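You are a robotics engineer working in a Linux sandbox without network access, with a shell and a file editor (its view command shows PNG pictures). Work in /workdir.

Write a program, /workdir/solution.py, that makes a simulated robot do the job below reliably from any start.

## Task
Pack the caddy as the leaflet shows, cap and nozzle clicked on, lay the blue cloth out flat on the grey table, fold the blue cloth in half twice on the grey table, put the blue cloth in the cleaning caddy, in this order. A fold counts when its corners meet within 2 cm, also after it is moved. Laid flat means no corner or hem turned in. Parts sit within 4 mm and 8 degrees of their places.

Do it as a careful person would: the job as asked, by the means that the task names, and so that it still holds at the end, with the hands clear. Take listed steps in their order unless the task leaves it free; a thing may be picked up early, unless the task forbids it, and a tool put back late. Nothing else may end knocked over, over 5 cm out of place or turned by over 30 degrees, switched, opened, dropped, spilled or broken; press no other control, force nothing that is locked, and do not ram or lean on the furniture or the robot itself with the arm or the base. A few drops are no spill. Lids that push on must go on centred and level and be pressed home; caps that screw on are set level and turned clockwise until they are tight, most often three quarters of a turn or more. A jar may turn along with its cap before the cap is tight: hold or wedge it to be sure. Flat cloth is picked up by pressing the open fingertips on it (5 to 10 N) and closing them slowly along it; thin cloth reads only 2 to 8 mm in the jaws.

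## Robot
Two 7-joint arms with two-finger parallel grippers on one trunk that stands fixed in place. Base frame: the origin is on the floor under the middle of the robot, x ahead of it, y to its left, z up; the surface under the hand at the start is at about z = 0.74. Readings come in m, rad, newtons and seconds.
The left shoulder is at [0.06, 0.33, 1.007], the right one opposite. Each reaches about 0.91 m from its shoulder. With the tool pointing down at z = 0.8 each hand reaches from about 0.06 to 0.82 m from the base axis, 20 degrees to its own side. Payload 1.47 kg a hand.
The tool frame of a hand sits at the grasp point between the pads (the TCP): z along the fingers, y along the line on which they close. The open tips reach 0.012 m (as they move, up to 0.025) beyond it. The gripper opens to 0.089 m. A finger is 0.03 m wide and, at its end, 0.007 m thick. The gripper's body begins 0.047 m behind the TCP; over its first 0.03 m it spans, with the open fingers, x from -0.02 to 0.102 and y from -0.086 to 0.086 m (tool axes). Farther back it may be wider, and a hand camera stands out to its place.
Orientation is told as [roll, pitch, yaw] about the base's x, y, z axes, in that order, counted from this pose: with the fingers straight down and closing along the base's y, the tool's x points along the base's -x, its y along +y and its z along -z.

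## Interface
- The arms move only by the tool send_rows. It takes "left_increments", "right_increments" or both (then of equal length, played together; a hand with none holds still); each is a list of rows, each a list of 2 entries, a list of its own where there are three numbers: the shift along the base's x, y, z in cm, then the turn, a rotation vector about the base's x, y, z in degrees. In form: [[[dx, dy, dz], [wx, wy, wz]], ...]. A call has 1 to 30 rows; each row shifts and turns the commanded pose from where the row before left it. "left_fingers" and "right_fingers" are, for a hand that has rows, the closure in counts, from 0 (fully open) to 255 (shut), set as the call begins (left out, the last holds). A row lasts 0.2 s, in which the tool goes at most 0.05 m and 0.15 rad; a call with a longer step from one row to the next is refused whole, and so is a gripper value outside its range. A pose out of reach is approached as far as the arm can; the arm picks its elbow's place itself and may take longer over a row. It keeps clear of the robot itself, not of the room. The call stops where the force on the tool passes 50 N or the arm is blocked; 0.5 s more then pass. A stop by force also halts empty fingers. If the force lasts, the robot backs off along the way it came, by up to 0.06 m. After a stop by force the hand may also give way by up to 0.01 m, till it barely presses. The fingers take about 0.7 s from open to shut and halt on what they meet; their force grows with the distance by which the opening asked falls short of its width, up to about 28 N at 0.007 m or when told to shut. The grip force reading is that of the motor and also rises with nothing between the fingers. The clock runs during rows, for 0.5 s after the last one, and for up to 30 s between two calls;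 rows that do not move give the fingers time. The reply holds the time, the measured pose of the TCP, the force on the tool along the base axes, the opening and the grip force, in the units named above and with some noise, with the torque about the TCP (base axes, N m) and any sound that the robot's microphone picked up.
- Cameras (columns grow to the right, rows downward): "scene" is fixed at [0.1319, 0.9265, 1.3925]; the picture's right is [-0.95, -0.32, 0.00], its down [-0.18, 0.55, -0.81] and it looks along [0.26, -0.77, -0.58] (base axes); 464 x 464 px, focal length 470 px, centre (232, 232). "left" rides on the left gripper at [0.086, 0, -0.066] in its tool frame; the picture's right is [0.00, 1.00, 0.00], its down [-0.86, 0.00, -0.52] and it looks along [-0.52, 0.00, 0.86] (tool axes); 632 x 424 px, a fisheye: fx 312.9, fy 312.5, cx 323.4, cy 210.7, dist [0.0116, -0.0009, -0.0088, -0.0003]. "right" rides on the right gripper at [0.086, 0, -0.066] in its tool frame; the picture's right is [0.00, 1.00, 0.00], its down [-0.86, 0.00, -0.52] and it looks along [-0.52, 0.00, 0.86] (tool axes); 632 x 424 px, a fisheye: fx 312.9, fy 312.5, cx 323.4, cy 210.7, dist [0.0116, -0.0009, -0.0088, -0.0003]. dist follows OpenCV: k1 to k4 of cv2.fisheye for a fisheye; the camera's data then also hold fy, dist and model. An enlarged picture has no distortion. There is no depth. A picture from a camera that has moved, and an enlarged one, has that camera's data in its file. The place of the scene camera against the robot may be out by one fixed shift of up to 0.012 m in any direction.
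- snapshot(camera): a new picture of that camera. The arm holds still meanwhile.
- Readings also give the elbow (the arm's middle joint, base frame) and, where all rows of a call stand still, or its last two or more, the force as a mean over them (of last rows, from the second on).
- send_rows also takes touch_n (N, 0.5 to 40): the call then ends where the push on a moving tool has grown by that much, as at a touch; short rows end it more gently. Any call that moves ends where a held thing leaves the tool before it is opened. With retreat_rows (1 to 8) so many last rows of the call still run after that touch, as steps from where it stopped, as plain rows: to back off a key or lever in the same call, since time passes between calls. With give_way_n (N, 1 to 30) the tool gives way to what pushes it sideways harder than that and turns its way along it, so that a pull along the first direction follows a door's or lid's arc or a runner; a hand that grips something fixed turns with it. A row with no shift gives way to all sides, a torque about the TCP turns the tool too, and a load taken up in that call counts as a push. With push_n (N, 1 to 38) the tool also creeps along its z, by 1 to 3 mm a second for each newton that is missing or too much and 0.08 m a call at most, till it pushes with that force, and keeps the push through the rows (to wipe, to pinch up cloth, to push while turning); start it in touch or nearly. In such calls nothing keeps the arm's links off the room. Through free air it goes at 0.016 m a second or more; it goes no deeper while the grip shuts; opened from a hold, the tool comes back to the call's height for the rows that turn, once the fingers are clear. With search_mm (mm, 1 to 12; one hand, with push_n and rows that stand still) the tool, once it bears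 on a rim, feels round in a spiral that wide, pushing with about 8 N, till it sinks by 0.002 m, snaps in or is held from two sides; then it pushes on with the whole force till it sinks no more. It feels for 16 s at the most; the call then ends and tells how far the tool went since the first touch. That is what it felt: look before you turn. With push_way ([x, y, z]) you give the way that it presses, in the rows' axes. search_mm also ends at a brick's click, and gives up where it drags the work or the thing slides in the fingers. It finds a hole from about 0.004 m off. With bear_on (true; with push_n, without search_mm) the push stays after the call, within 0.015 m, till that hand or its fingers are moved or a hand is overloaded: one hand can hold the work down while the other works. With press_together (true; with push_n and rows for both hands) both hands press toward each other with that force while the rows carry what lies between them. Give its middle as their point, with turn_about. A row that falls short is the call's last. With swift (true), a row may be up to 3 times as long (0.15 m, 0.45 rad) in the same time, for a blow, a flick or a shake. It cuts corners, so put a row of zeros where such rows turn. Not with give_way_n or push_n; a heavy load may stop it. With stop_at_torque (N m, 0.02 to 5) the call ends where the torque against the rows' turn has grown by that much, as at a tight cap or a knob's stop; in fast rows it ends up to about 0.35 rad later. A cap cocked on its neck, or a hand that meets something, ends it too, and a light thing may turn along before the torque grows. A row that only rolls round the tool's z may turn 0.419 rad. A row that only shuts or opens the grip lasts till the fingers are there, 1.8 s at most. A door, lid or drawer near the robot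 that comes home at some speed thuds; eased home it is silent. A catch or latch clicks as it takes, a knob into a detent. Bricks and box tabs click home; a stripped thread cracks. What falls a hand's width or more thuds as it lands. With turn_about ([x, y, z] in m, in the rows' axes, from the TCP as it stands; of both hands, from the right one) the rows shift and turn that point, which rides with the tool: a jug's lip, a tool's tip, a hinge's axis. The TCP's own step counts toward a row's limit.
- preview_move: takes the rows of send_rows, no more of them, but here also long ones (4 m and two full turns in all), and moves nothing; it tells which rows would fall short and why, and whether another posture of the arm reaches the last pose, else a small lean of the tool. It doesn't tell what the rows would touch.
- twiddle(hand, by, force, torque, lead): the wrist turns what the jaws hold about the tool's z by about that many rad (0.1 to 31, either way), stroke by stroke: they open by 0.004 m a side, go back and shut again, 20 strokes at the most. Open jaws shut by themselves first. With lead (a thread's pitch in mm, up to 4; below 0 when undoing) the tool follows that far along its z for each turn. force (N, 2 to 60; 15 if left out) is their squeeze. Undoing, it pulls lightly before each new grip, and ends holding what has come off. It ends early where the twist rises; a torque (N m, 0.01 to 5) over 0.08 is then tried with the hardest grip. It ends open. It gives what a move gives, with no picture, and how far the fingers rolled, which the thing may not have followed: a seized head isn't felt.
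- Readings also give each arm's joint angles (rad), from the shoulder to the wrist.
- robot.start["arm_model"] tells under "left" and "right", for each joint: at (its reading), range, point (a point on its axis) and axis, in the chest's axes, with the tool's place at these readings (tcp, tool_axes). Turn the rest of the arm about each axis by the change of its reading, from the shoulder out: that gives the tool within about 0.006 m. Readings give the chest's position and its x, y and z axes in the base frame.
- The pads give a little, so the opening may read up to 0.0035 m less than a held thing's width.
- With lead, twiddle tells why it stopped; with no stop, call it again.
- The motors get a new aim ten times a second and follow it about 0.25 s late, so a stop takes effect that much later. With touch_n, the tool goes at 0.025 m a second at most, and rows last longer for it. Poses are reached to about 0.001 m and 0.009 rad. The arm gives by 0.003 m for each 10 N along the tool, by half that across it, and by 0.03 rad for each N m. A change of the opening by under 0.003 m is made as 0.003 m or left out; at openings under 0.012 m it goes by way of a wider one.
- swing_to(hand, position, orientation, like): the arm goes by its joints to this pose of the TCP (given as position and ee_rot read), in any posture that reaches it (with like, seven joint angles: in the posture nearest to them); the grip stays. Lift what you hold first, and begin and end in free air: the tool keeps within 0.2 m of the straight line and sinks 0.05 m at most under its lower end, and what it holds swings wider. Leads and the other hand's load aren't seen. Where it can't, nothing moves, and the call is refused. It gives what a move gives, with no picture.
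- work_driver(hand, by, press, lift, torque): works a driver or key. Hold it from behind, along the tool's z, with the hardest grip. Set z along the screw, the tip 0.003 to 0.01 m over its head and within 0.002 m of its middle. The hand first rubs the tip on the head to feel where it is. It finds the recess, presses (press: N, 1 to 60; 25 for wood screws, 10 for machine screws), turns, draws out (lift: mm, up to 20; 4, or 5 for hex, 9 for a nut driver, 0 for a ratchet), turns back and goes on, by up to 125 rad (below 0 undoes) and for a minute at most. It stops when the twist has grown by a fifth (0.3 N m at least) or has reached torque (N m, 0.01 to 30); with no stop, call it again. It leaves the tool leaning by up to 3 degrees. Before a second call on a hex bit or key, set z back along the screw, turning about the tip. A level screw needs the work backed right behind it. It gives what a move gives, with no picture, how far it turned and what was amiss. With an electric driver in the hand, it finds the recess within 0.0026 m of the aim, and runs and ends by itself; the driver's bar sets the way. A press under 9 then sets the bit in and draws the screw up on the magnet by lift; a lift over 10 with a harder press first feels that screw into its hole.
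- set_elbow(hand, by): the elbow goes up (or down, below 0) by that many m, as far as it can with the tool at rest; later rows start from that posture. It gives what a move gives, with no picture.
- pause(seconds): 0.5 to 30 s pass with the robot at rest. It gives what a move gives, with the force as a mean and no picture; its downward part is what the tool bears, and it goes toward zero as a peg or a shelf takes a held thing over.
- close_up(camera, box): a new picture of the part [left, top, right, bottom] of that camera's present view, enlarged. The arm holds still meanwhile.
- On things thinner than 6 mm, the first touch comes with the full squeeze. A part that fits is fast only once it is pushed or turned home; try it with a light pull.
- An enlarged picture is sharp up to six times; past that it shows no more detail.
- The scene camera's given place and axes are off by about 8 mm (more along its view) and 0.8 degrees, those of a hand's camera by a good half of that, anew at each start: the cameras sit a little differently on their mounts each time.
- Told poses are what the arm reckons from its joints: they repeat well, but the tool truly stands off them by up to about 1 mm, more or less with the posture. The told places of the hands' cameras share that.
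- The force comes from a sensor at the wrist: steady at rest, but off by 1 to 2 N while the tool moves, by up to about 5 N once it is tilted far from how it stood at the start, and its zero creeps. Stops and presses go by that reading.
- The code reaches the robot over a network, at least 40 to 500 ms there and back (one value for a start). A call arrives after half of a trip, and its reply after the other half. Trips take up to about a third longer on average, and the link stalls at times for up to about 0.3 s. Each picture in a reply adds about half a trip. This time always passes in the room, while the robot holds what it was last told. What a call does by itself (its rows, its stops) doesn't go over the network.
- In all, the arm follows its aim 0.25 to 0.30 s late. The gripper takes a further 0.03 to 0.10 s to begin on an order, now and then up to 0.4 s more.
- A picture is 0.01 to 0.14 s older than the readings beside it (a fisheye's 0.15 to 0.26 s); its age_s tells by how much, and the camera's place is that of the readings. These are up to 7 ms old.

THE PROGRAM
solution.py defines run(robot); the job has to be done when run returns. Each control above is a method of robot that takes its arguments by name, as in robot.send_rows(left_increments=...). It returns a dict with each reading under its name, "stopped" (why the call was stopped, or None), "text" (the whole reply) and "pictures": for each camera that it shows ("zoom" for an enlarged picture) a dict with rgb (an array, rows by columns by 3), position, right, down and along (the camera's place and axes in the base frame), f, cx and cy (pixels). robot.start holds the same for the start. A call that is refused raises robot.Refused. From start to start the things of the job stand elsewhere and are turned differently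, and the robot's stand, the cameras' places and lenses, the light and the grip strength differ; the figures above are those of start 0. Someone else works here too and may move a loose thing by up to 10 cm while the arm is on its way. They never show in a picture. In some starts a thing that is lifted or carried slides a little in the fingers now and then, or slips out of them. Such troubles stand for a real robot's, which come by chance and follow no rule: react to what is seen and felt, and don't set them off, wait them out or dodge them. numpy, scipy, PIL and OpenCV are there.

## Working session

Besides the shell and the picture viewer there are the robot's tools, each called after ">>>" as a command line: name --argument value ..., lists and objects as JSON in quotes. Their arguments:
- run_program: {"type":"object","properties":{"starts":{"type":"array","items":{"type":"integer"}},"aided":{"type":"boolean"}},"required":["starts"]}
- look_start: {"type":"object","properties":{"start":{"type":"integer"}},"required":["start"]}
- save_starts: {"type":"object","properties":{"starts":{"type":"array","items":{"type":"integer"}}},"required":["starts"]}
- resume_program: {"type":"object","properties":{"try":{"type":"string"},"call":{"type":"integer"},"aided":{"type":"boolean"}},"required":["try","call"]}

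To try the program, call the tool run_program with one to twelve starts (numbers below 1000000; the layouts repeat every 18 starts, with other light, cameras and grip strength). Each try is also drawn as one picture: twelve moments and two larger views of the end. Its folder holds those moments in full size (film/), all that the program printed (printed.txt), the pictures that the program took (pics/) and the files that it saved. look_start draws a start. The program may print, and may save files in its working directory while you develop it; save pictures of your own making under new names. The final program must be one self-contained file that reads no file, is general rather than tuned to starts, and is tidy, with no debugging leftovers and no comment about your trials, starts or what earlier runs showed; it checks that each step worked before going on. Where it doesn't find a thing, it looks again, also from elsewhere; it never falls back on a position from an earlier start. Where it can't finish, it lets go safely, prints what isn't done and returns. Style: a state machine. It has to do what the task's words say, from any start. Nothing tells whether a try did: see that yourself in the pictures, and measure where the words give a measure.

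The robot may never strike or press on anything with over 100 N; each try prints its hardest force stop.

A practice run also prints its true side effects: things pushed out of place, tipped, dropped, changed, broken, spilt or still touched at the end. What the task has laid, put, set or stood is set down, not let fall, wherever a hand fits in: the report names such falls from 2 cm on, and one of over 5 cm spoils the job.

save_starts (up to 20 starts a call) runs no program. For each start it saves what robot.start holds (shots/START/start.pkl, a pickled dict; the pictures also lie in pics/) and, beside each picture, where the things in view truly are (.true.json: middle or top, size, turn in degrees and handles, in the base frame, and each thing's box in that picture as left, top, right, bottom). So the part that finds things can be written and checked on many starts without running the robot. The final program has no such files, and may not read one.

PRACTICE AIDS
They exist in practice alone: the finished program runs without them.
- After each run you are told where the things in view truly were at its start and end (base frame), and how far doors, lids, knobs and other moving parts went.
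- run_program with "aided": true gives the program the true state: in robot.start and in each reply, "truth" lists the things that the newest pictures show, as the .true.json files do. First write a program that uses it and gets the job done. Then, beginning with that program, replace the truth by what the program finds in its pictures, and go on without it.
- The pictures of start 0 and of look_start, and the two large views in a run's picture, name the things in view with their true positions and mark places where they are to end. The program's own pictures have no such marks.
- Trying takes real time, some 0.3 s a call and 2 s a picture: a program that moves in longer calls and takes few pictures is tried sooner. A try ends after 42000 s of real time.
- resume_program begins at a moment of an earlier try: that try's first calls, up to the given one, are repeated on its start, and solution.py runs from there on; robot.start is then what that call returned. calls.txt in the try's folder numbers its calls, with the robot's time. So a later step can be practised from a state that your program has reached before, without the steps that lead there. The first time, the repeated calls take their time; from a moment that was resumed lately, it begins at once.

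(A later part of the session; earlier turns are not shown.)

```bash
cd /workdir; cat src/f_cloth.py; cat src/i_run.py src/dev.py src/dev2.py; cat exp/c1.py exp/full.py exp/force.py
```

```text
# ---------------------------------------------------------------- the cloth

CLOTH_SIDE, CLOTH_LEVEL, INSET = 0.35, TABLE + 0.002, 0.018


@dataclass
class Pinch:
    """A place on a hem: the hem's direction from there to the other hand's place, its outward normal, and how much it
    looks like a hem that lies flat. The hand's camera points to the other hand at a corner, elsewhere away from it."""
    point: np.ndarray
    along: np.ndarray
    out: np.ndarray
    score: float
    at_corner: bool

    def pose(self, gap=0.04, outside=0.005):
        """Fingers astride the hem, the outer one on the table, and a little way in from a corner."""
        p = self.point + INSET * self.at_corner * self.along - (gap / 2 - outside) * self.out
        return at_height(p, LOW), tool_axes(azimuth_of(self.along if self.at_corner else -self.along))


@dataclass
class Corner:
    """A corner of the cloth's outline: the two edges that leave it, clockwise and counter-clockwise round the cloth,
    and how much it looks like a corner of the hem that lies flat."""
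    point: np.ndarray
    edges: np.ndarray
    score: float = 1.0

    @property
    def outward(self):
        return -unit(self.edges.sum(0))

    def pinch(self, direction):
        """The place beside the corner on that one of its edges which runs most nearly that way."""
        along = self.edges[(self.edges @ direction).argmax()]
        out = np.cross(along, UP) * np.sign(np.cross(along, UP) @ self.outward)
        return Pinch(self.point, along, out, self.score, True)


def fit_line(points):
    """A point on the best line through the points, and its direction from the first to the last."""
    middle = points.mean(0)
    along = np.linalg.svd(points - middle, full_matrices=False)[2][0]
    return middle, along if along @ (points[-1] - points[0]) > 0 else -along


def meeting_point(first, second):
    (a, along_a), (b, along_b) = first, second
    return a + along_a * np.cross(b - a, along_b)[2] / (np.cross(along_a, along_b)[2] or 1e-9)


class Outline:
    """The cloth's outline in a picture, laid on the table: counter-clockwise, a point to the millimetre."""

    def __init__(self, view, level=CLOTH_LEVEL):
        self.view = view
        blue = cv2.morphologyEx(np.uint8(view.coloured("blue") & ~view.fingers), cv2.MORPH_OPEN, np.ones((3, 3)))
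        contours = cv2.findContours(blue, cv2.RETR_EXTERNAL, cv2.CHAIN_APPROX_NONE)[0]
        pixels = max(contours, key=cv2.contourArea, default=np.zeros((1, 1, 2), int))[:, 0]
        unseen = cv2.dilate(np.uint8(np.pad(view.fingers, 1, constant_values=True)), np.ones((9, 9)))[1:-1, 1:-1]
        points = np.c_[view.on_level(gaussian_filter1d(np.float64(pixels), 1.5, axis=0, mode="wrap"), level),
                       unseen[pixels[:, 1], pixels[:, 0]]]
        area = cv2.contourArea(np.float32(points[:, :2]), oriented=True)
        points = np.r_[points, points[:1]][::1 if area > 0 else -1]
        walked = np.r_[0, np.cumsum(np.minimum(np.linalg.norm(np.diff(points[:, :2], axis=0), axis=1), 0.01))]
        points = np.column_stack([np.interp(np.arange(0, walked[-1] + 1e-9, 0.001), walked, column) for column in points.T])
        self.points, self.seen, self.area = points[:, :3], points[:, 3] < 0.5, abs(area)

    def stretch(self, start, first, last):
        """The points from so many millimetres along the outline to so many, either way."""
        steps = (start + np.arange(first, last, np.sign(last - first))) % len(self.points)
        return self.points[steps][self.seen[steps]]

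    def unevenness(self, points):
        """How much the cloth's shade varies over those points; creases and ridges make it vary."""
        shade = self.view.sample(self.view.rgb[..., 2], points)
        shade = shade[shade > 0]
        return shade.std() / shade.mean() if len(shade) else 1.0

    def hem_at(self, index, spin):
        """The place at that point for a hand that has come along the outline counter-clockwise (1) or clockwise (-1)."""
        points = self.stretch(index, -25 * spin, 40 * spin)
        if len(points) < 45:
            return None
        middle, ahead = fit_line(points)
        out = spin * np.cross(ahead, UP)
        point = middle + (self.points[index % len(self.points)] - middle) @ ahead * ahead
        patch = point + np.array(list(product(np.linspace(-0.02, 0.02, 6), np.linspace(-0.04, -0.004, 6)))) @ [ahead, out]
        return Pinch(point, -ahead, out, 1 - np.abs((points - middle) @ out).max() / 0.005 - 4 * self.unevenness(patch), False)

    def corner_at(self, index, near=4, far=22):
        sides = [self.stretch(index, way * near, way * far) for way in (-1, 1)]
        if min(len(side) for side in sides) < 0.4 * (far - near):
            return None
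        lines = [fit_line(side) for side in sides]
        point, edges = meeting_point(*lines), np.array([along for _, along in lines])
        runs = []
        for way, along in zip((-1, 1), edges):
            away = self.stretch(index, way * near, way * 120) - point
            astray = np.abs(np.cross(away, along)[:, 2]) > 0.0012 + 0.08 * (away @ along)
            runs.append(away[np.r_[astray, True].argmax() - 1] @ along * ~astray[0])
        blunt = np.linalg.norm(self.points[index] - point) - 2 * self.view.grain(point)
        shares = np.array(list(product(np.linspace(0.004, 0.03, 6), repeat=2)))
        uneven = self.unevenness(point + shares[shares.sum(1) < 0.045] @ edges)
        score = (1 - abs(angle(*edges) - np.pi / 2) / 0.6 - max(blunt, 0) / 0.004 - 4 * uneven
                 - np.clip(1 - np.array(runs) / 0.045, 0, 1).sum())
        return Corner(point, edges, score)

    @cached_property
    def corners(self):
        """The places where the outline turns by about a right angle, the best first."""
        before, after = (unit(way * (np.roll(self.points, -9 * way, 0) - self.points)) for way in (-1, 1))
        turning = np.arctan2(np.cross(before, after)[:, 2], (before * after).sum(1)) * self.seen
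        peaks = np.flatnonzero((turning > 0.75) & (turning == maximum_filter1d(turning, 21, mode="wrap")))
        found = [self.corner_at(index) for index in peaks]
        return sorted((corner for corner in found if corner and corner.score > -2), key=lambda corner: -corner.score)

    def index_of(self, point):
        return int(np.linalg.norm(self.points - point, axis=1).argmin())

    def hollow(self, start, length):
        """How deep the deepest bay is in a stretch of the outline; a free hem has none."""
        points = np.float32(self.stretch(start, 0, length)[::5, :2])
        hull = cv2.convexHull(points)
        return max((cv2.pointPolygonTest(hull, (float(x), float(y)), True) for x, y in points), default=1.0)

    def corner_near(self, point, outward, within):
        """The best corner near that point which faces about that way."""
        near = [corner for corner in self.corners
                if np.linalg.norm((corner.point - point)[:2]) < within and angle(corner.outward, outward) < 0.7]
        return max(near, key=lambda corner: corner.score - 25 * np.linalg.norm((corner.point - point)[:2]), default=None)

    def pinch_near(self, expected, within):
        """The same kind of place to pinch as the expected one, near it and turned about the same way."""
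        if expected.at_corner:
            corner = (self.corner_near(expected.point, expected.out - expected.along, within)
                      or self.square_corner(Corner(expected.point, np.array([expected.along, -expected.out])), 0.015))
            return corner and corner.pinch(expected.along)
        seen = self.hem_at(self.index_of(expected.point), int(np.sign(np.cross(expected.along, expected.out)[2])))
        fits = seen and np.linalg.norm(seen.point - expected.point) < within and angle(seen.out, expected.out) < 0.5
        return seen if fits else None

    def square_corner(self, expected, within):
        """Where two straight sides would meet near the expected corner, whether or not its tip is curled."""
        near = np.linalg.norm(self.points - expected.point, axis=1) < within + 0.03
        corner = self.corner_at(int(np.where(near, self.points @ expected.outward, -9).argmax()), 20, 60) if near.any() else None
        fits = corner and np.linalg.norm(corner.point - expected.point) < within and abs(corner.edges[0] @ corner.edges[1]) < 0.3
        return corner if fits else None

    def distance_to(self, point):
        return np.linalg.norm(self.points - point, axis=1).min()

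    @cached_property
    def quad(self):
        """The outline taken as four straight sides, if it is all in view."""
        if self.area < 0.01 or self.seen.mean() < 0.9:
            return None
        box = cv2.boxPoints(cv2.minAreaRect(np.float32(self.points[:, :2])))
        ends = np.sort([(self.points[:, :2] @ way).argmax() for way in box - box.mean(0)])
        lengths = (np.roll(ends, -1) - ends) % len(self.points)
        sides = [self.stretch(end, 3, max(length - 3, 4)) for end, length in zip(ends, lengths)]
        if min(len(side) for side in sides) < 60:
            return None
        lines = [fit_line(side[len(side) // 8:-len(side) // 8]) for side in sides]
        points = np.array([meeting_point(lines[i - 1], lines[i]) for i in range(4)])
        dents = [np.cross(along, side - middle)[:, 2].max() for side, (middle, along) in zip(sides, lines)]
        return Quad(points, self.points[ends], np.array(dents))


@dataclass
class Quad:
    """Four sides, counter-clockwise: where they meet, the outline's tips there, and how far each is dented."""
    points: np.ndarray
    tips: np.ndarray
    dents: np.ndarray

    @property
    def centre(self):
        return self.points.mean(0)

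    @property
    def lengths(self):
        return np.linalg.norm(np.roll(self.points, -1, 0) - self.points, axis=1)

    def corner(self, direction):
        """The corner that lies most nearly that way from the middle."""
        i = int((unit(self.points - self.centre) @ direction).argmax())
        return Corner(self.points[i], unit(self.points[[i - 1, (i + 1) % 4]] - self.points[i]))

    def normal(self, direction):
        """The outward normal of the side that faces most nearly that way."""
        normals = unit(np.cross(np.roll(self.points, -1, 0) - self.points, UP))
        return normals[(normals @ direction).argmax()]

    def pinches(self, out):
        """The hands' places at the two ends of the side with that normal."""
        line = np.cross(out, UP)
        return {hand: self.corner(out + side * line).pinch(-side * line) for hand, side in SIDE.items()}

    def skew(self, out):
        """How far the side with that normal is shifted against the opposite one, towards the left hand's end."""
        (left, right), (far_right, far_left) = ([pinch.point for pinch in self.pinches(way * out).values()] for way in (1, -1))
        return (left + right - far_left - far_right) @ unit(far_left - far_right) / 2

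    def measures(self, long, short, within):
        """Whether the sides are straight and of those lengths."""
        expected = np.array([long, short] * 2)
        off = min(np.abs(self.lengths - sides).max() for sides in (expected, expected[::-1]))
        return off < within and self.dents.max() < 0.6 * within

    def is_flat(self, within):
        """A hem that is turned in shortens two sides; a corner that is turned in leaves a dent."""
        return self.lengths.min() > CLOTH_SIDE - within and self.lengths.max() < CLOTH_SIDE + 0.02 and self.dents.max() < within


# ---------------------------------------------------------------- how to handle the cloth

HANG, LOW = 1.12, TABLE + 0.0275
LAYING = [(-0.2335, HANG), (-0.2335, 1.1), (-0.18, 1.076), (-0.135, 1.058), (-0.1, 1.038), (0.0915, 0.82), (0.1315, 0.804)]
HALVING = [(0.065, HANG + 0.005), (0.062, 1.096), (0.035, 1.078), (-0.04, 1.066), (-0.075, 1.052), (-0.11, 1.03),
           (-0.2, 0.915), (-0.16, 0.885), (-0.12, 0.845)]
TAKE_FROM_SIDE, TAKE_APART, OVERHANG = 0.014, 0.127, 0.019
STOWING = [(-0.141, 1.15), (-0.141, 1.04), (-0.141, 0.99), (-0.111, 0.965), (-0.061, 0.93), (0.059, 0.818), (0.087, 0.794)]


@dataclass
class Hem:
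    """A hem stretched between the hands: a point that its middle passes over, the direction to the left hand,
    its outward normal, half the distance between the hands, and the hand, if any, that holds it short of a corner."""
    middle: np.ndarray
    line: np.ndarray
    out: np.ndarray
    half: float = 0.157
    short_hand: str = None

    def poses(self, along, z):
        """Both hands' poses at that distance outward and that height; they lean forward where the reach is long."""
        poses = {}
        for hand, side in SIDE.items():
            p = at_height(self.middle + side * self.half * self.line + along * self.out, z)
            reaching = np.clip(2.5 * (np.hypot(p[0], p[1] - 0.33 * side) - 0.6) + z - HANG, 0, 0.4)
            camera = side * self.line * (1 if hand == self.short_hand else -1)
            poses[hand] = p, turn([0, -reaching, 0]) @ tool_axes(azimuth_of(camera))
        return poses

    def routes(self, stations):
        return {hand: [self.poses(*station)[hand] for station in stations] for hand in HANDS}

    def border(self, first, last):
        """Points over the ground that the cloth covers between two stations."""
        points = box_points((first, last), (-self.half - 0.018, self.half + 0.018), (0, 0), 0.02)
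        return self.middle + points @ [self.out, self.line, UP]


def hands_apart(poses):
    """The least distance between the two hands while they pinch."""
    left, right = (p + hand_shape(0.0, 0.05)[1] @ R.T for p, R in poses.values())
    return np.linalg.norm(left[:, None] - right, axis=-1).min()


def holding_poses(pinches):
    """The hands' poses once both have pinched; and the hand, if the places are so close that one is needed,
    that goes first and draws its corner back to make room."""
    poses, first = {hand: pinches[hand].pose() for hand in HANDS}, "right" if pinches["right"].at_corner else "left"
    if hands_apart(poses) > 0.04:
        return poses, None
    p, R = poses[first]
    return poses | {first: (p - 0.04 * pinches[first].along + 0.03 * UP, R)}, first


def wheeling(starts, ends):
    """Routes that take both hands from one pair of poses to another, wheeling round the point between them."""
    middles, spans = ([(poses["left"][0] + sign * poses["right"][0]) / 2 for poses in (starts, ends)] for sign in (1, -1))
    swing = (azimuth_of(spans[1]) - azimuth_of(spans[0]) + np.pi) % (2 * np.pi) - np.pi
    routes = {hand: [] for hand in HANDS}
    for share, (hand, side) in product(np.linspace(0, 1, 7)[1:], SIDE.items()):
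        half = np.interp(share, (0, 1), np.linalg.norm(spans, axis=1)) * heading(azimuth_of(spans[0]) + share * swing)
        R = turn(share * rotvec(ends[hand][1] @ starts[hand][1].T)) @ starts[hand][1]
        routes[hand].append((middles[0] + share * (middles[1] - middles[0]) + side * half, R))
< truncated lines 283-376 >
...urned)
            hems.append(Hem(np.array([x, y, TABLE]) + CLOTH_SIDE / 4 * out, heading(turned + np.pi / 2), out))
        exits = np.array([hem.middle + (NEAR_EDGE - hem.middle[0]) / hem.line[0] * hem.line for hem in hems])
        rooms = np.array([self.room_for(np.r_[hem.border(-0.2, 0.05), np.linspace(point, point - 0.19 * hem.out, 10)])
                          for hem, point in zip(hems, exits)])
        merits = 8 * np.minimum(rooms, 0.03) - 5 * np.maximum(-0.04 - exits[:, 1], 0)
        best = np.argsort(-merits, kind="stable")[:max((merits > 0.12).sum(), 30)]
        hems = [hems[i] for i in best]
        halving = self.ease([hem.routes(HALVING[:1] + HALVING[4::2] + [(0.01, 0.81)]) for hem in hems], apart=0.15)
        quartering = self.ease([{hand: [(at_height(place + along * hem.line, z), tool_axes(azimuth_of(camera)))
                                        for along, z in ((-0.18, LOW), (0, 0.89), (0.19, LOW + 0.01))]
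                                 for hand, (place, camera) in side_by_side(hem.middle, hem.line, hem.out).items()}
                                for hem in hems])
        return hems[np.argmax(np.minimum(halving, quartering) + merits[best])]

    def side_to_lift(self, quad, strip):
        """The normal of the hem for the first fold. A cloth is never quite square: the hem should be one whose skew
        leaves the lower layer standing out at the strip's far end, where the second fold takes both layers."""
        near, right, left = (quad.normal(heading(azimuth)) for azimuth in (np.pi, -np.pi / 2, np.pi / 2))
        if quad.skew(near) > -0.002:
            return near
        options = []
        for out in (right, left):
            poses = {hand: pinch.pose() for hand, pinch in quad.pinches(out).items()}
            options.append({hand: [poses[hand]] + route for hand, route in peeling(poses, quad.centre, strip).items()})
        return (near, right, left)[np.argmax([0.02, *np.minimum(self.ease(options, 0.04, 0.11), 0.09)])]

    def stowing(self):
        """The right hand's poses that draw the cloth, hanging by its open corner, along a diagonal of the caddy's tray,
        and the way that it goes. The cloth lands the same way up as it lay, or its layers would slide apart."""
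        caddy, options = self.room.slabs[CADDY], []
        tray = caddy.place([0, -0.045, 0])
        for tilt, across in product(np.radians([33, 22, 10]), (1, -1)):
            way = unit(caddy.place([across, -1, 0]) - caddy.centre)
            start, aside = tray - (0.054 - 0.066 * tilt) * np.cross(UP, way), 0.02 * unit(tray - caddy.centre)
            R = tool_axes(azimuth_of(way) + np.pi / 2, tilt)
            options.append(([(at_height(start + along * way + aside * (along < 0), z), R) for along, z in STOWING], way))
        eases = self.ease([{"right": route} for route, _ in options], 0.03)
        return options[int(np.argmax(np.minimum(eases, 0.15)))]


def run(robot):
    job = Folder(robot)
    state = job.look_round
    try:
        while state is not None:
            state = state()
    except (GiveUp, robot.Refused) as reason:
        job.let_everything_go()
        print(f"Stopped: {reason}. Not done: {'; '.join(STEPS[job.steps_done:])}.")

# ---- dev helpers
import time, pickle, traceback
np.set_printoptions(precision=4,suppress=True,linewidth=220)
_LOG=open('log.txt','w'); _T0=time.time(); _N=[0]; _CALLS=[]; _LAST=[None]
def say(*a):
    print(*a,file=_LOG); _LOG.flush()
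_call=Body.call
def _logged(self,name,**k):
    r=_call(self,name,**k); _N[0]+=1; _LAST[0]=r
    _CALLS.append((_N[0],name,k,{a:b for a,b in r.items() if a not in('pictures',)},None))
    if r.get('stopped'): say('   #%d %s STOP %s'%(_N[0],name,r['stopped'][:110]))
    extra=[l for l in r['text'].split('\n') if not l.startswith(('left_','right_','chest','time_s','left joints','right joints','taken')) and 'of its own' not in l and 'stops so far' not in l and l[:40]!=(r.get('stopped') or '')[:40] and l.strip()]
    if extra: say('   #%d %s TEXT %s'%(_N[0],name,' | '.join(extra)[:300]))
    return r
Body.call=_logged
def show(b,tag,hands=HANDS):
    r=b.reading
    say('#%d t=%.1f real=%.0f %s'%(_N[0],r['time_s'],time.time()-_T0,tag),*['| %s %s F%s gap %.4f gf %.0f'%(h[0],r[h+'_position'],r[h+'_force'],r[h+'_finger_gap'],r[h+'_grip_force']) for h in hands])
def truth(name,r=None):
    for t in (r or _LAST[0]).get('truth',[]):
        if t['name']==name and 'centre' in t: return t
def zoom(b,cam,point,half):
    v=View(b.robot.start['pictures'][cam]); u=v.pixels(point)
    if cam!='scene':
        p0,R0=np.array(b.robot.start[cam+'_position']),Rotation.from_euler('xyz',b.robot.start[cam+'_ee_rot']).as_matrix()@TOOL_DOWN
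        p,R=b.pose(cam); u=v.pixels(p0+R0@R.T@(np.asarray(point)-p))
    H,W=v.rgb.shape[:2]; u=np.clip(u,half,[W-half,H-half])
    return b.call('close_up',camera=cam,box=[int(u[0]-half),int(u[1]-half),int(u[0]+half),int(u[1]+half)])
def dump(): pickle.dump(_CALLS,open('calls.pkl','wb'))
import os
START=int(os.getcwd().split('start')[-1].split('_')[0])
def layout(robot):
    c=truth('blue cloth',robot.start)['centre']
    C=[[0.446,-0.007],[0.441,0.025],[0.444,-0.023],[0.359,-0.024],[0.41,0.029],[0.45,0.09],[0.413,-0.066],[0.484,-0.026],[0.444,-0.012],[0.418,0.067],[0.441,0.042],[0.369,-0.01],[0.493,-0.031],[0.392,-0.056],[0.391,0.142],[0.462,0.008],[0.454,-0.088],[0.444,-0.077]]
    return int(np.argmin(np.linalg.norm(np.array(C)-c[:2],axis=1)))
def run(robot):
    try: experiment(robot)
    except Exception: say(traceback.format_exc()); print(traceback.format_exc()[-300:])
    dump()

# ---- dev wrappers
TN={SPRAY:'screen spray',BLOWER:'air blower',CAP:'spray cap',NOZZLE:'blower nozzle',BRUSH:'keyboard brush'}
def mm(v): return np.round(1000*np.asarray(v),1)
def err(p):
    t=truth(TN[p.part]) if p is not None else None
    if p is None: return 'None'
    return '%s s%.2f %s t%.1f'%(p.part.name,p.score,p.centre,np.degrees(p.tilt))+(' ERR%s T%d'%(mm(p.centre-t['centre']),t['tilt']) if t else '')
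_VIEWS=[]
def wrap(cls,name,after):
    f=getattr(cls,name)
    def g(self,*a,**k):
        r=f(self,*a,**k); after(self,r,*a,**k); return r
    g.__name__=name; setattr(cls,name,g)
def hold(h): return 'az%d ln%d c%.2f o%d'%(np.degrees(azimuth_of(np.cross(UP,h.R[:,1])))%360,np.degrees(np.arctan2(h.R[2,0],-h.R[2,2])),h.cost,1000*h.opening)
def trip(t): return 'NO PLAN' if t is None else '%s g%d/%d %.2f: %s > %s'%(t.hand,np.degrees(t.grip.slant),1000*t.grip.height,t.cost,hold(t.pick),hold(t.place))+(' FINAL' if t.final else ' @%.2f,%.2f'%tuple(t.target.centre[:2]))
wrap(Packer,'plan',lambda s,r:say('      plan',trip(r)))
wrap(Packer,'see_part',lambda s,r,*a:say('      see',err(r)))
_sh=Packer.see_held
def _see_held(s,v):
    n=s.in_hand(); r=_sh(s,v); say('      held nominal',err(n),'| fit',err(r),'d_tool',mm((r.centre-n.centre)@v.tool[1]),'dang %.1f'%np.degrees(angle(r.axis,n.axis))); return r
Packer.see_held=_see_held
wrap(Packer,'press',lambda s,r,h,f,*a,**k:say('      press',f,k,'z %.4f'%s.body.at(h)[2],'F',s.body.force(h),'gap %.1f'%(1000*s.body.gap(h)),s.clicked,(truth(TN[s.part]) or {}).get('centre')))
wrap(Worker,'change_posture',lambda s,r,h,*a:say('      change_posture',h,s.body.at(h),s.body.joints(h)))
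def _seat(s,r,v):
    t=truth('cleaning caddy'); l=s.room.slabs[CADDY]; line='      seat %s caddy s%.2f'%(r,l.score)
    if t and s.part in HOLES: line+=' hole ERR%s'%mm(l.place([*HOLES[s.part][:2],0])-Laid(CADDY,at_height(t['centre'],.769),np.radians(t['yaw'])).place([*HOLES[s.part][:2],0]))
    if s.part in BASES: line+=' base '+err(s.room.parts[BASES[s.part][0]])
    say(line)
wrap(Packer,'see_seat',_seat)
wrap(Packer,'feel_down',lambda s,r,h,*a:say('      down %.1f'%(1000*r),'F',s.body.force(h)))
wrap(Packer,'is_seated',lambda s,r,p:say('      seated',r,err(p),'off',mm(p.centre-seat_of(p.part,s.room).centre)) if np.linalg.norm(p.centre-seat_of(p.part,s.room).centre)<.05 else None)
wrap(Worker,'see_slab',lambda s,r,slab,v:say('      slab',slab.colour,r,*([s.room.slabs[slab].centre,round(np.degrees(s.room.slabs[slab].yaw)),'%.2f'%s.room.slabs[slab].score] if r else [])))
wrap(Worker,'see_parts',lambda s,r,v:say('      parts',' | '.join(err(p) for k,p in s.room.parts.items() if k not in s.room.packed)))
wrap(Cameras,'calibrate',lambda s,r,h:say('      calib',h,mm(s.mounts[h][:3]),np.degrees(s.mounts[h][3:]).round(2),'met %.2f'%r[1],s.greys[h]))
def _travel(s,r,goals,*a,**k):
    for h,(p,R) in goals.items():
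        if not r: say('      NOT ARRIVED',h,mm(s.body.at(h)-p),'q',s.body.joints(h),'want',s.body.arms[h].posture(p,R))
wrap(Worker,'travel',_travel)
def _look(s,v,h,*a,**k): _VIEWS.append((_N[0],h,v.tool,v.gap,s.mounts[h],s.greys[h],_LAST[0].get('truth')))
wrap(Cameras,'look',_look)
LIMIT=[480,70,4]
def drive(job,state):
    try:
        while state:
            h=job.trip.hand if getattr(job,'trip',None) else 'left'; b=job.body
            say('#%d t=%.1f real=%.0f %s %s | %s %s gap %.1f'%(_N[0],b.reading['time_s'],time.time()-_T0,state.__name__.upper(),getattr(job.part,'name',''),h[0],b.at(h),1000*b.gap(h)))
            if b.reading['time_s']>LIMIT[0] or sum(job.attempts.values())>LIMIT[1] or any(v>LIMIT[2] for k,v in job.attempts.items() if k.startswith('find')): raise GiveUp('dev limit %s'%dict(job.attempts))
            state=state()
    except GiveUp as e: say('GIVEUP',e); print('GIVEUP',e)
    finally: pickle.dump(_VIEWS,open('views.pkl','wb'))
def ti(v): return np.round(1000*np.asarray(v)).astype(int)
def CT():
    t=truth('blue cloth'); return (np.array(t['own_corners']),t) if t else (None,None)
def cloth_line():
    C,t=CT()
    if C is None: return ''
    d=lambda i,j:np.linalg.norm(C[i]-C[j]); sp=max(d(i,j) for i in range(4) for j in range(4))
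    s='open %.2f top %d '%(t['lies_open'],1000*(t['top_z']-.74))
    if sp<.1: m=at_height(C.mean(0),C[:,2].min()); return s+'SPREAD xy %d 3d %d %s at %s'%(1000*max(np.linalg.norm((p-q)[:2]) for p in C for q in C),1000*sp,ti(C-m).tolist(),ti(m))
    for a,b,c,e in((0,3,1,2),(0,1,3,2)):
        if d(a,b)+d(c,e)<.15: return s+'MISS %d %d %s %s'%(1000*d(a,b),1000*d(c,e),ti(C[b]-C[a]),ti(C[e]-C[c]))
    return s+'C %s'%ti(C-[0,0,.74]).tolist()
def cerr(c):
    C,t=CT()
    if c is None: return 'None'
    if C is None: return '?'
    e=np.linalg.norm((C-c.point)[:,:2],axis=1); return ('C%d%s'%(e.argmin(),ti(c.point-C[e.argmin()])[:2]) if e.min()<.025 else '--')+' s%.2f'%c.score
def _quad(s,q,*a): say('      quad',None if q is None else 'len %s dents %s tips %s %s'%(ti(q.lengths),ti(q.dents),ti(np.linalg.norm(q.tips-q.points,axis=1)),[cerr(Corner(p,0,0))[:-6] for p in q.points]),'#%d'%_N[0])
wrap(Folder,'look_at_folded',_quad)
wrap(Folder,'holds_cloth',lambda s,r,hs:say('      holds',[(h[0],round(1000*s.body.gap(h),1),round(float(s.body.at(h)[2]),4)) for h in hs]))
wrap(ClothPlanner,'strip_place',lambda s,r,*a:say('      strip',r.middle-.087*r.out,'turn %d'%np.degrees(azimuth_of(-r.out))))
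wrap(ClothPlanner,'stowing',lambda s,r,*a:say('      stow way %d own %s cam %d ease %.2f'%(np.degrees(azimuth_of(r[1])),np.sign(s.room.slabs[CADDY].own(s.room.slabs[CADDY].centre+r[1]))[:2],np.degrees(azimuth_of(r[0][0][1][:,0])),s.ease([{'right':r[0]}],.04)[0])))
CLOTHLIM=[4,260]
def drive2(job,state,stop=None):
    try:
        while state and state.__name__!=stop:
            b=job.body; n=state.__name__
            if n=='after_packing': job.t0=b.reading['time_s']
            if hasattr(job,'t0'):
                say('#%d t=%.0f real=%.0f %s'%(_N[0],b.reading['time_s'],time.time()-_T0,n.upper()),'gaps %.1f %.1f apart %d'%(1000*b.gap('left'),1000*b.gap('right'),1000*np.linalg.norm(b.at('left')-b.at('right'))),cloth_line())
                if b.reading['time_s']-job.t0>CLOTHLIM[1] or job.attempts['find two corners of the cloth']>CLOTHLIM[0]: raise GiveUp('dev limit')
            else:
                h=job.trip.hand if job.trip else 'left'
                say('#%d t=%.1f real=%.0f %s %s | %s %s gap %.1f'%(_N[0],b.reading['time_s'],time.time()-_T0,n.upper(),getattr(job.part,'name',''),h[0],b.at(h),1000*b.gap(h)))
                if b.reading['time_s']>LIMIT[0] or sum(job.attempts.values())>LIMIT[1] or any(v>LIMIT[2] for k,v in job.attempts.items() if k.startswith('find')):
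                    say('GIVEUP dev limit',dict(job.attempts)); print('RIGID LIMIT',job.part.name)
                    if job.held is not None: raise GiveUp('holding')
                    state=job.after_packing; continue
            try: state=state()
            except GiveUp as e:
                if hasattr(job,'t0'): raise
                say('GIVEUP',e); print('GIVEUP',e); state=job.after_packing
    except GiveUp as e: say('GIVEUP',e); print('GIVEUP',e)
    finally: pickle.dump(_VIEWS,open('views.pkl','wb'))
    print(len(job.room.packed),'packed',job.steps_done,'done t=%.0f'%job.body.reading['time_s'],cloth_line()[:60])
class ClothOnly(Folder):
    def next_part(self): return self.after_packing
wrap(Outline,'square_corner',lambda s,r,*a:say('      square',cerr(r),'blunt %d'%(1000*s.distance_to(r.point)) if r else '',cloth_line()[14:],'#%d'%_N[0]))
wrap(Worker,'confirm_slab',lambda s,r,sl,*a:hasattr(s,'t0') and say('      confirm',r,'%.2f'%s.room.slabs[sl].score,s.room.slabs[sl].centre,(truth('cleaning caddy') or {}).get('centre')))
def rep(j,tag): say('      REP',tag,'gap %.1f z %.3f'%(1000*j.body.gap('right'),j.body.at('right')[2]),cloth_line())
wrap(Folder,'see_pinch',lambda s,r,h,*a:say('      pinch',h,cerr(r),'#%d'%_N[0]))
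def _ch(s,r,pl,o):
    al=sorted([*s.whole_hems(o),*s.part_hems(o)],key=lambda h:-h[0])
    say('      choose',r.__name__,[(h[0],cerr(p),'' if p.at_corner else 'P') for h,p in s.pinches.items()],*(['out %d'%np.degrees(azimuth_of(s.hem.out)),ti(s.hem.middle)[:2]] if s.hem else []),'#%d'%_N[0],'top',*['%.2f/%d %s %s;'%(m,w,cerr(p['left'])[:2],cerr(p['right'])[:2]) for m,w,p,_ in al[:3]])
wrap(Folder,'choose_hem',_ch)
wrap(Folder,'see_overhang',lambda s,r,e:say('      overhang',None if r is None else ti(r)[:2],'expected',ti(e)[:2],'tip',ti(s.body.at('right')-under_edge(.194,0,.7205)[0]),'C',ti(CT()[0]).tolist() if CT()[0] is not None else '','#%d'%_N[0]))
CLOTHLIM[:]=[5,340]
def experiment(robot):
    j=Folder(robot); drive2(j,j.look_round)
CLOTHLIM[:]=[6,400]
wrap(ClothPlanner,'side_to_lift',lambda s,r,q,*a:say('      lift side %d skew %d'%(np.degrees(azimuth_of(r)),1000*q.skew(r))))
class Forced(Folder):
    force=False
    def check_flat(self):
        nxt=super().check_flat(); self.force=False
        if nxt==self.first_fold and self.attempts['lay the cloth flat']<2:
            self.force=True; self.steps_done=1; return self.find_corners
        return nxt
    def whole_hems(self,outlines):
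        for m,way,p,h in super().whole_hems(outlines):
            side=abs(unit(p['left'].point-p['right'].point)[0])>.7
            yield m+(1.0 if self.force and side and START%3 else 0),way,p,h
def experiment(robot):
    j=Forced(robot); drive2(j,j.look_round)
```

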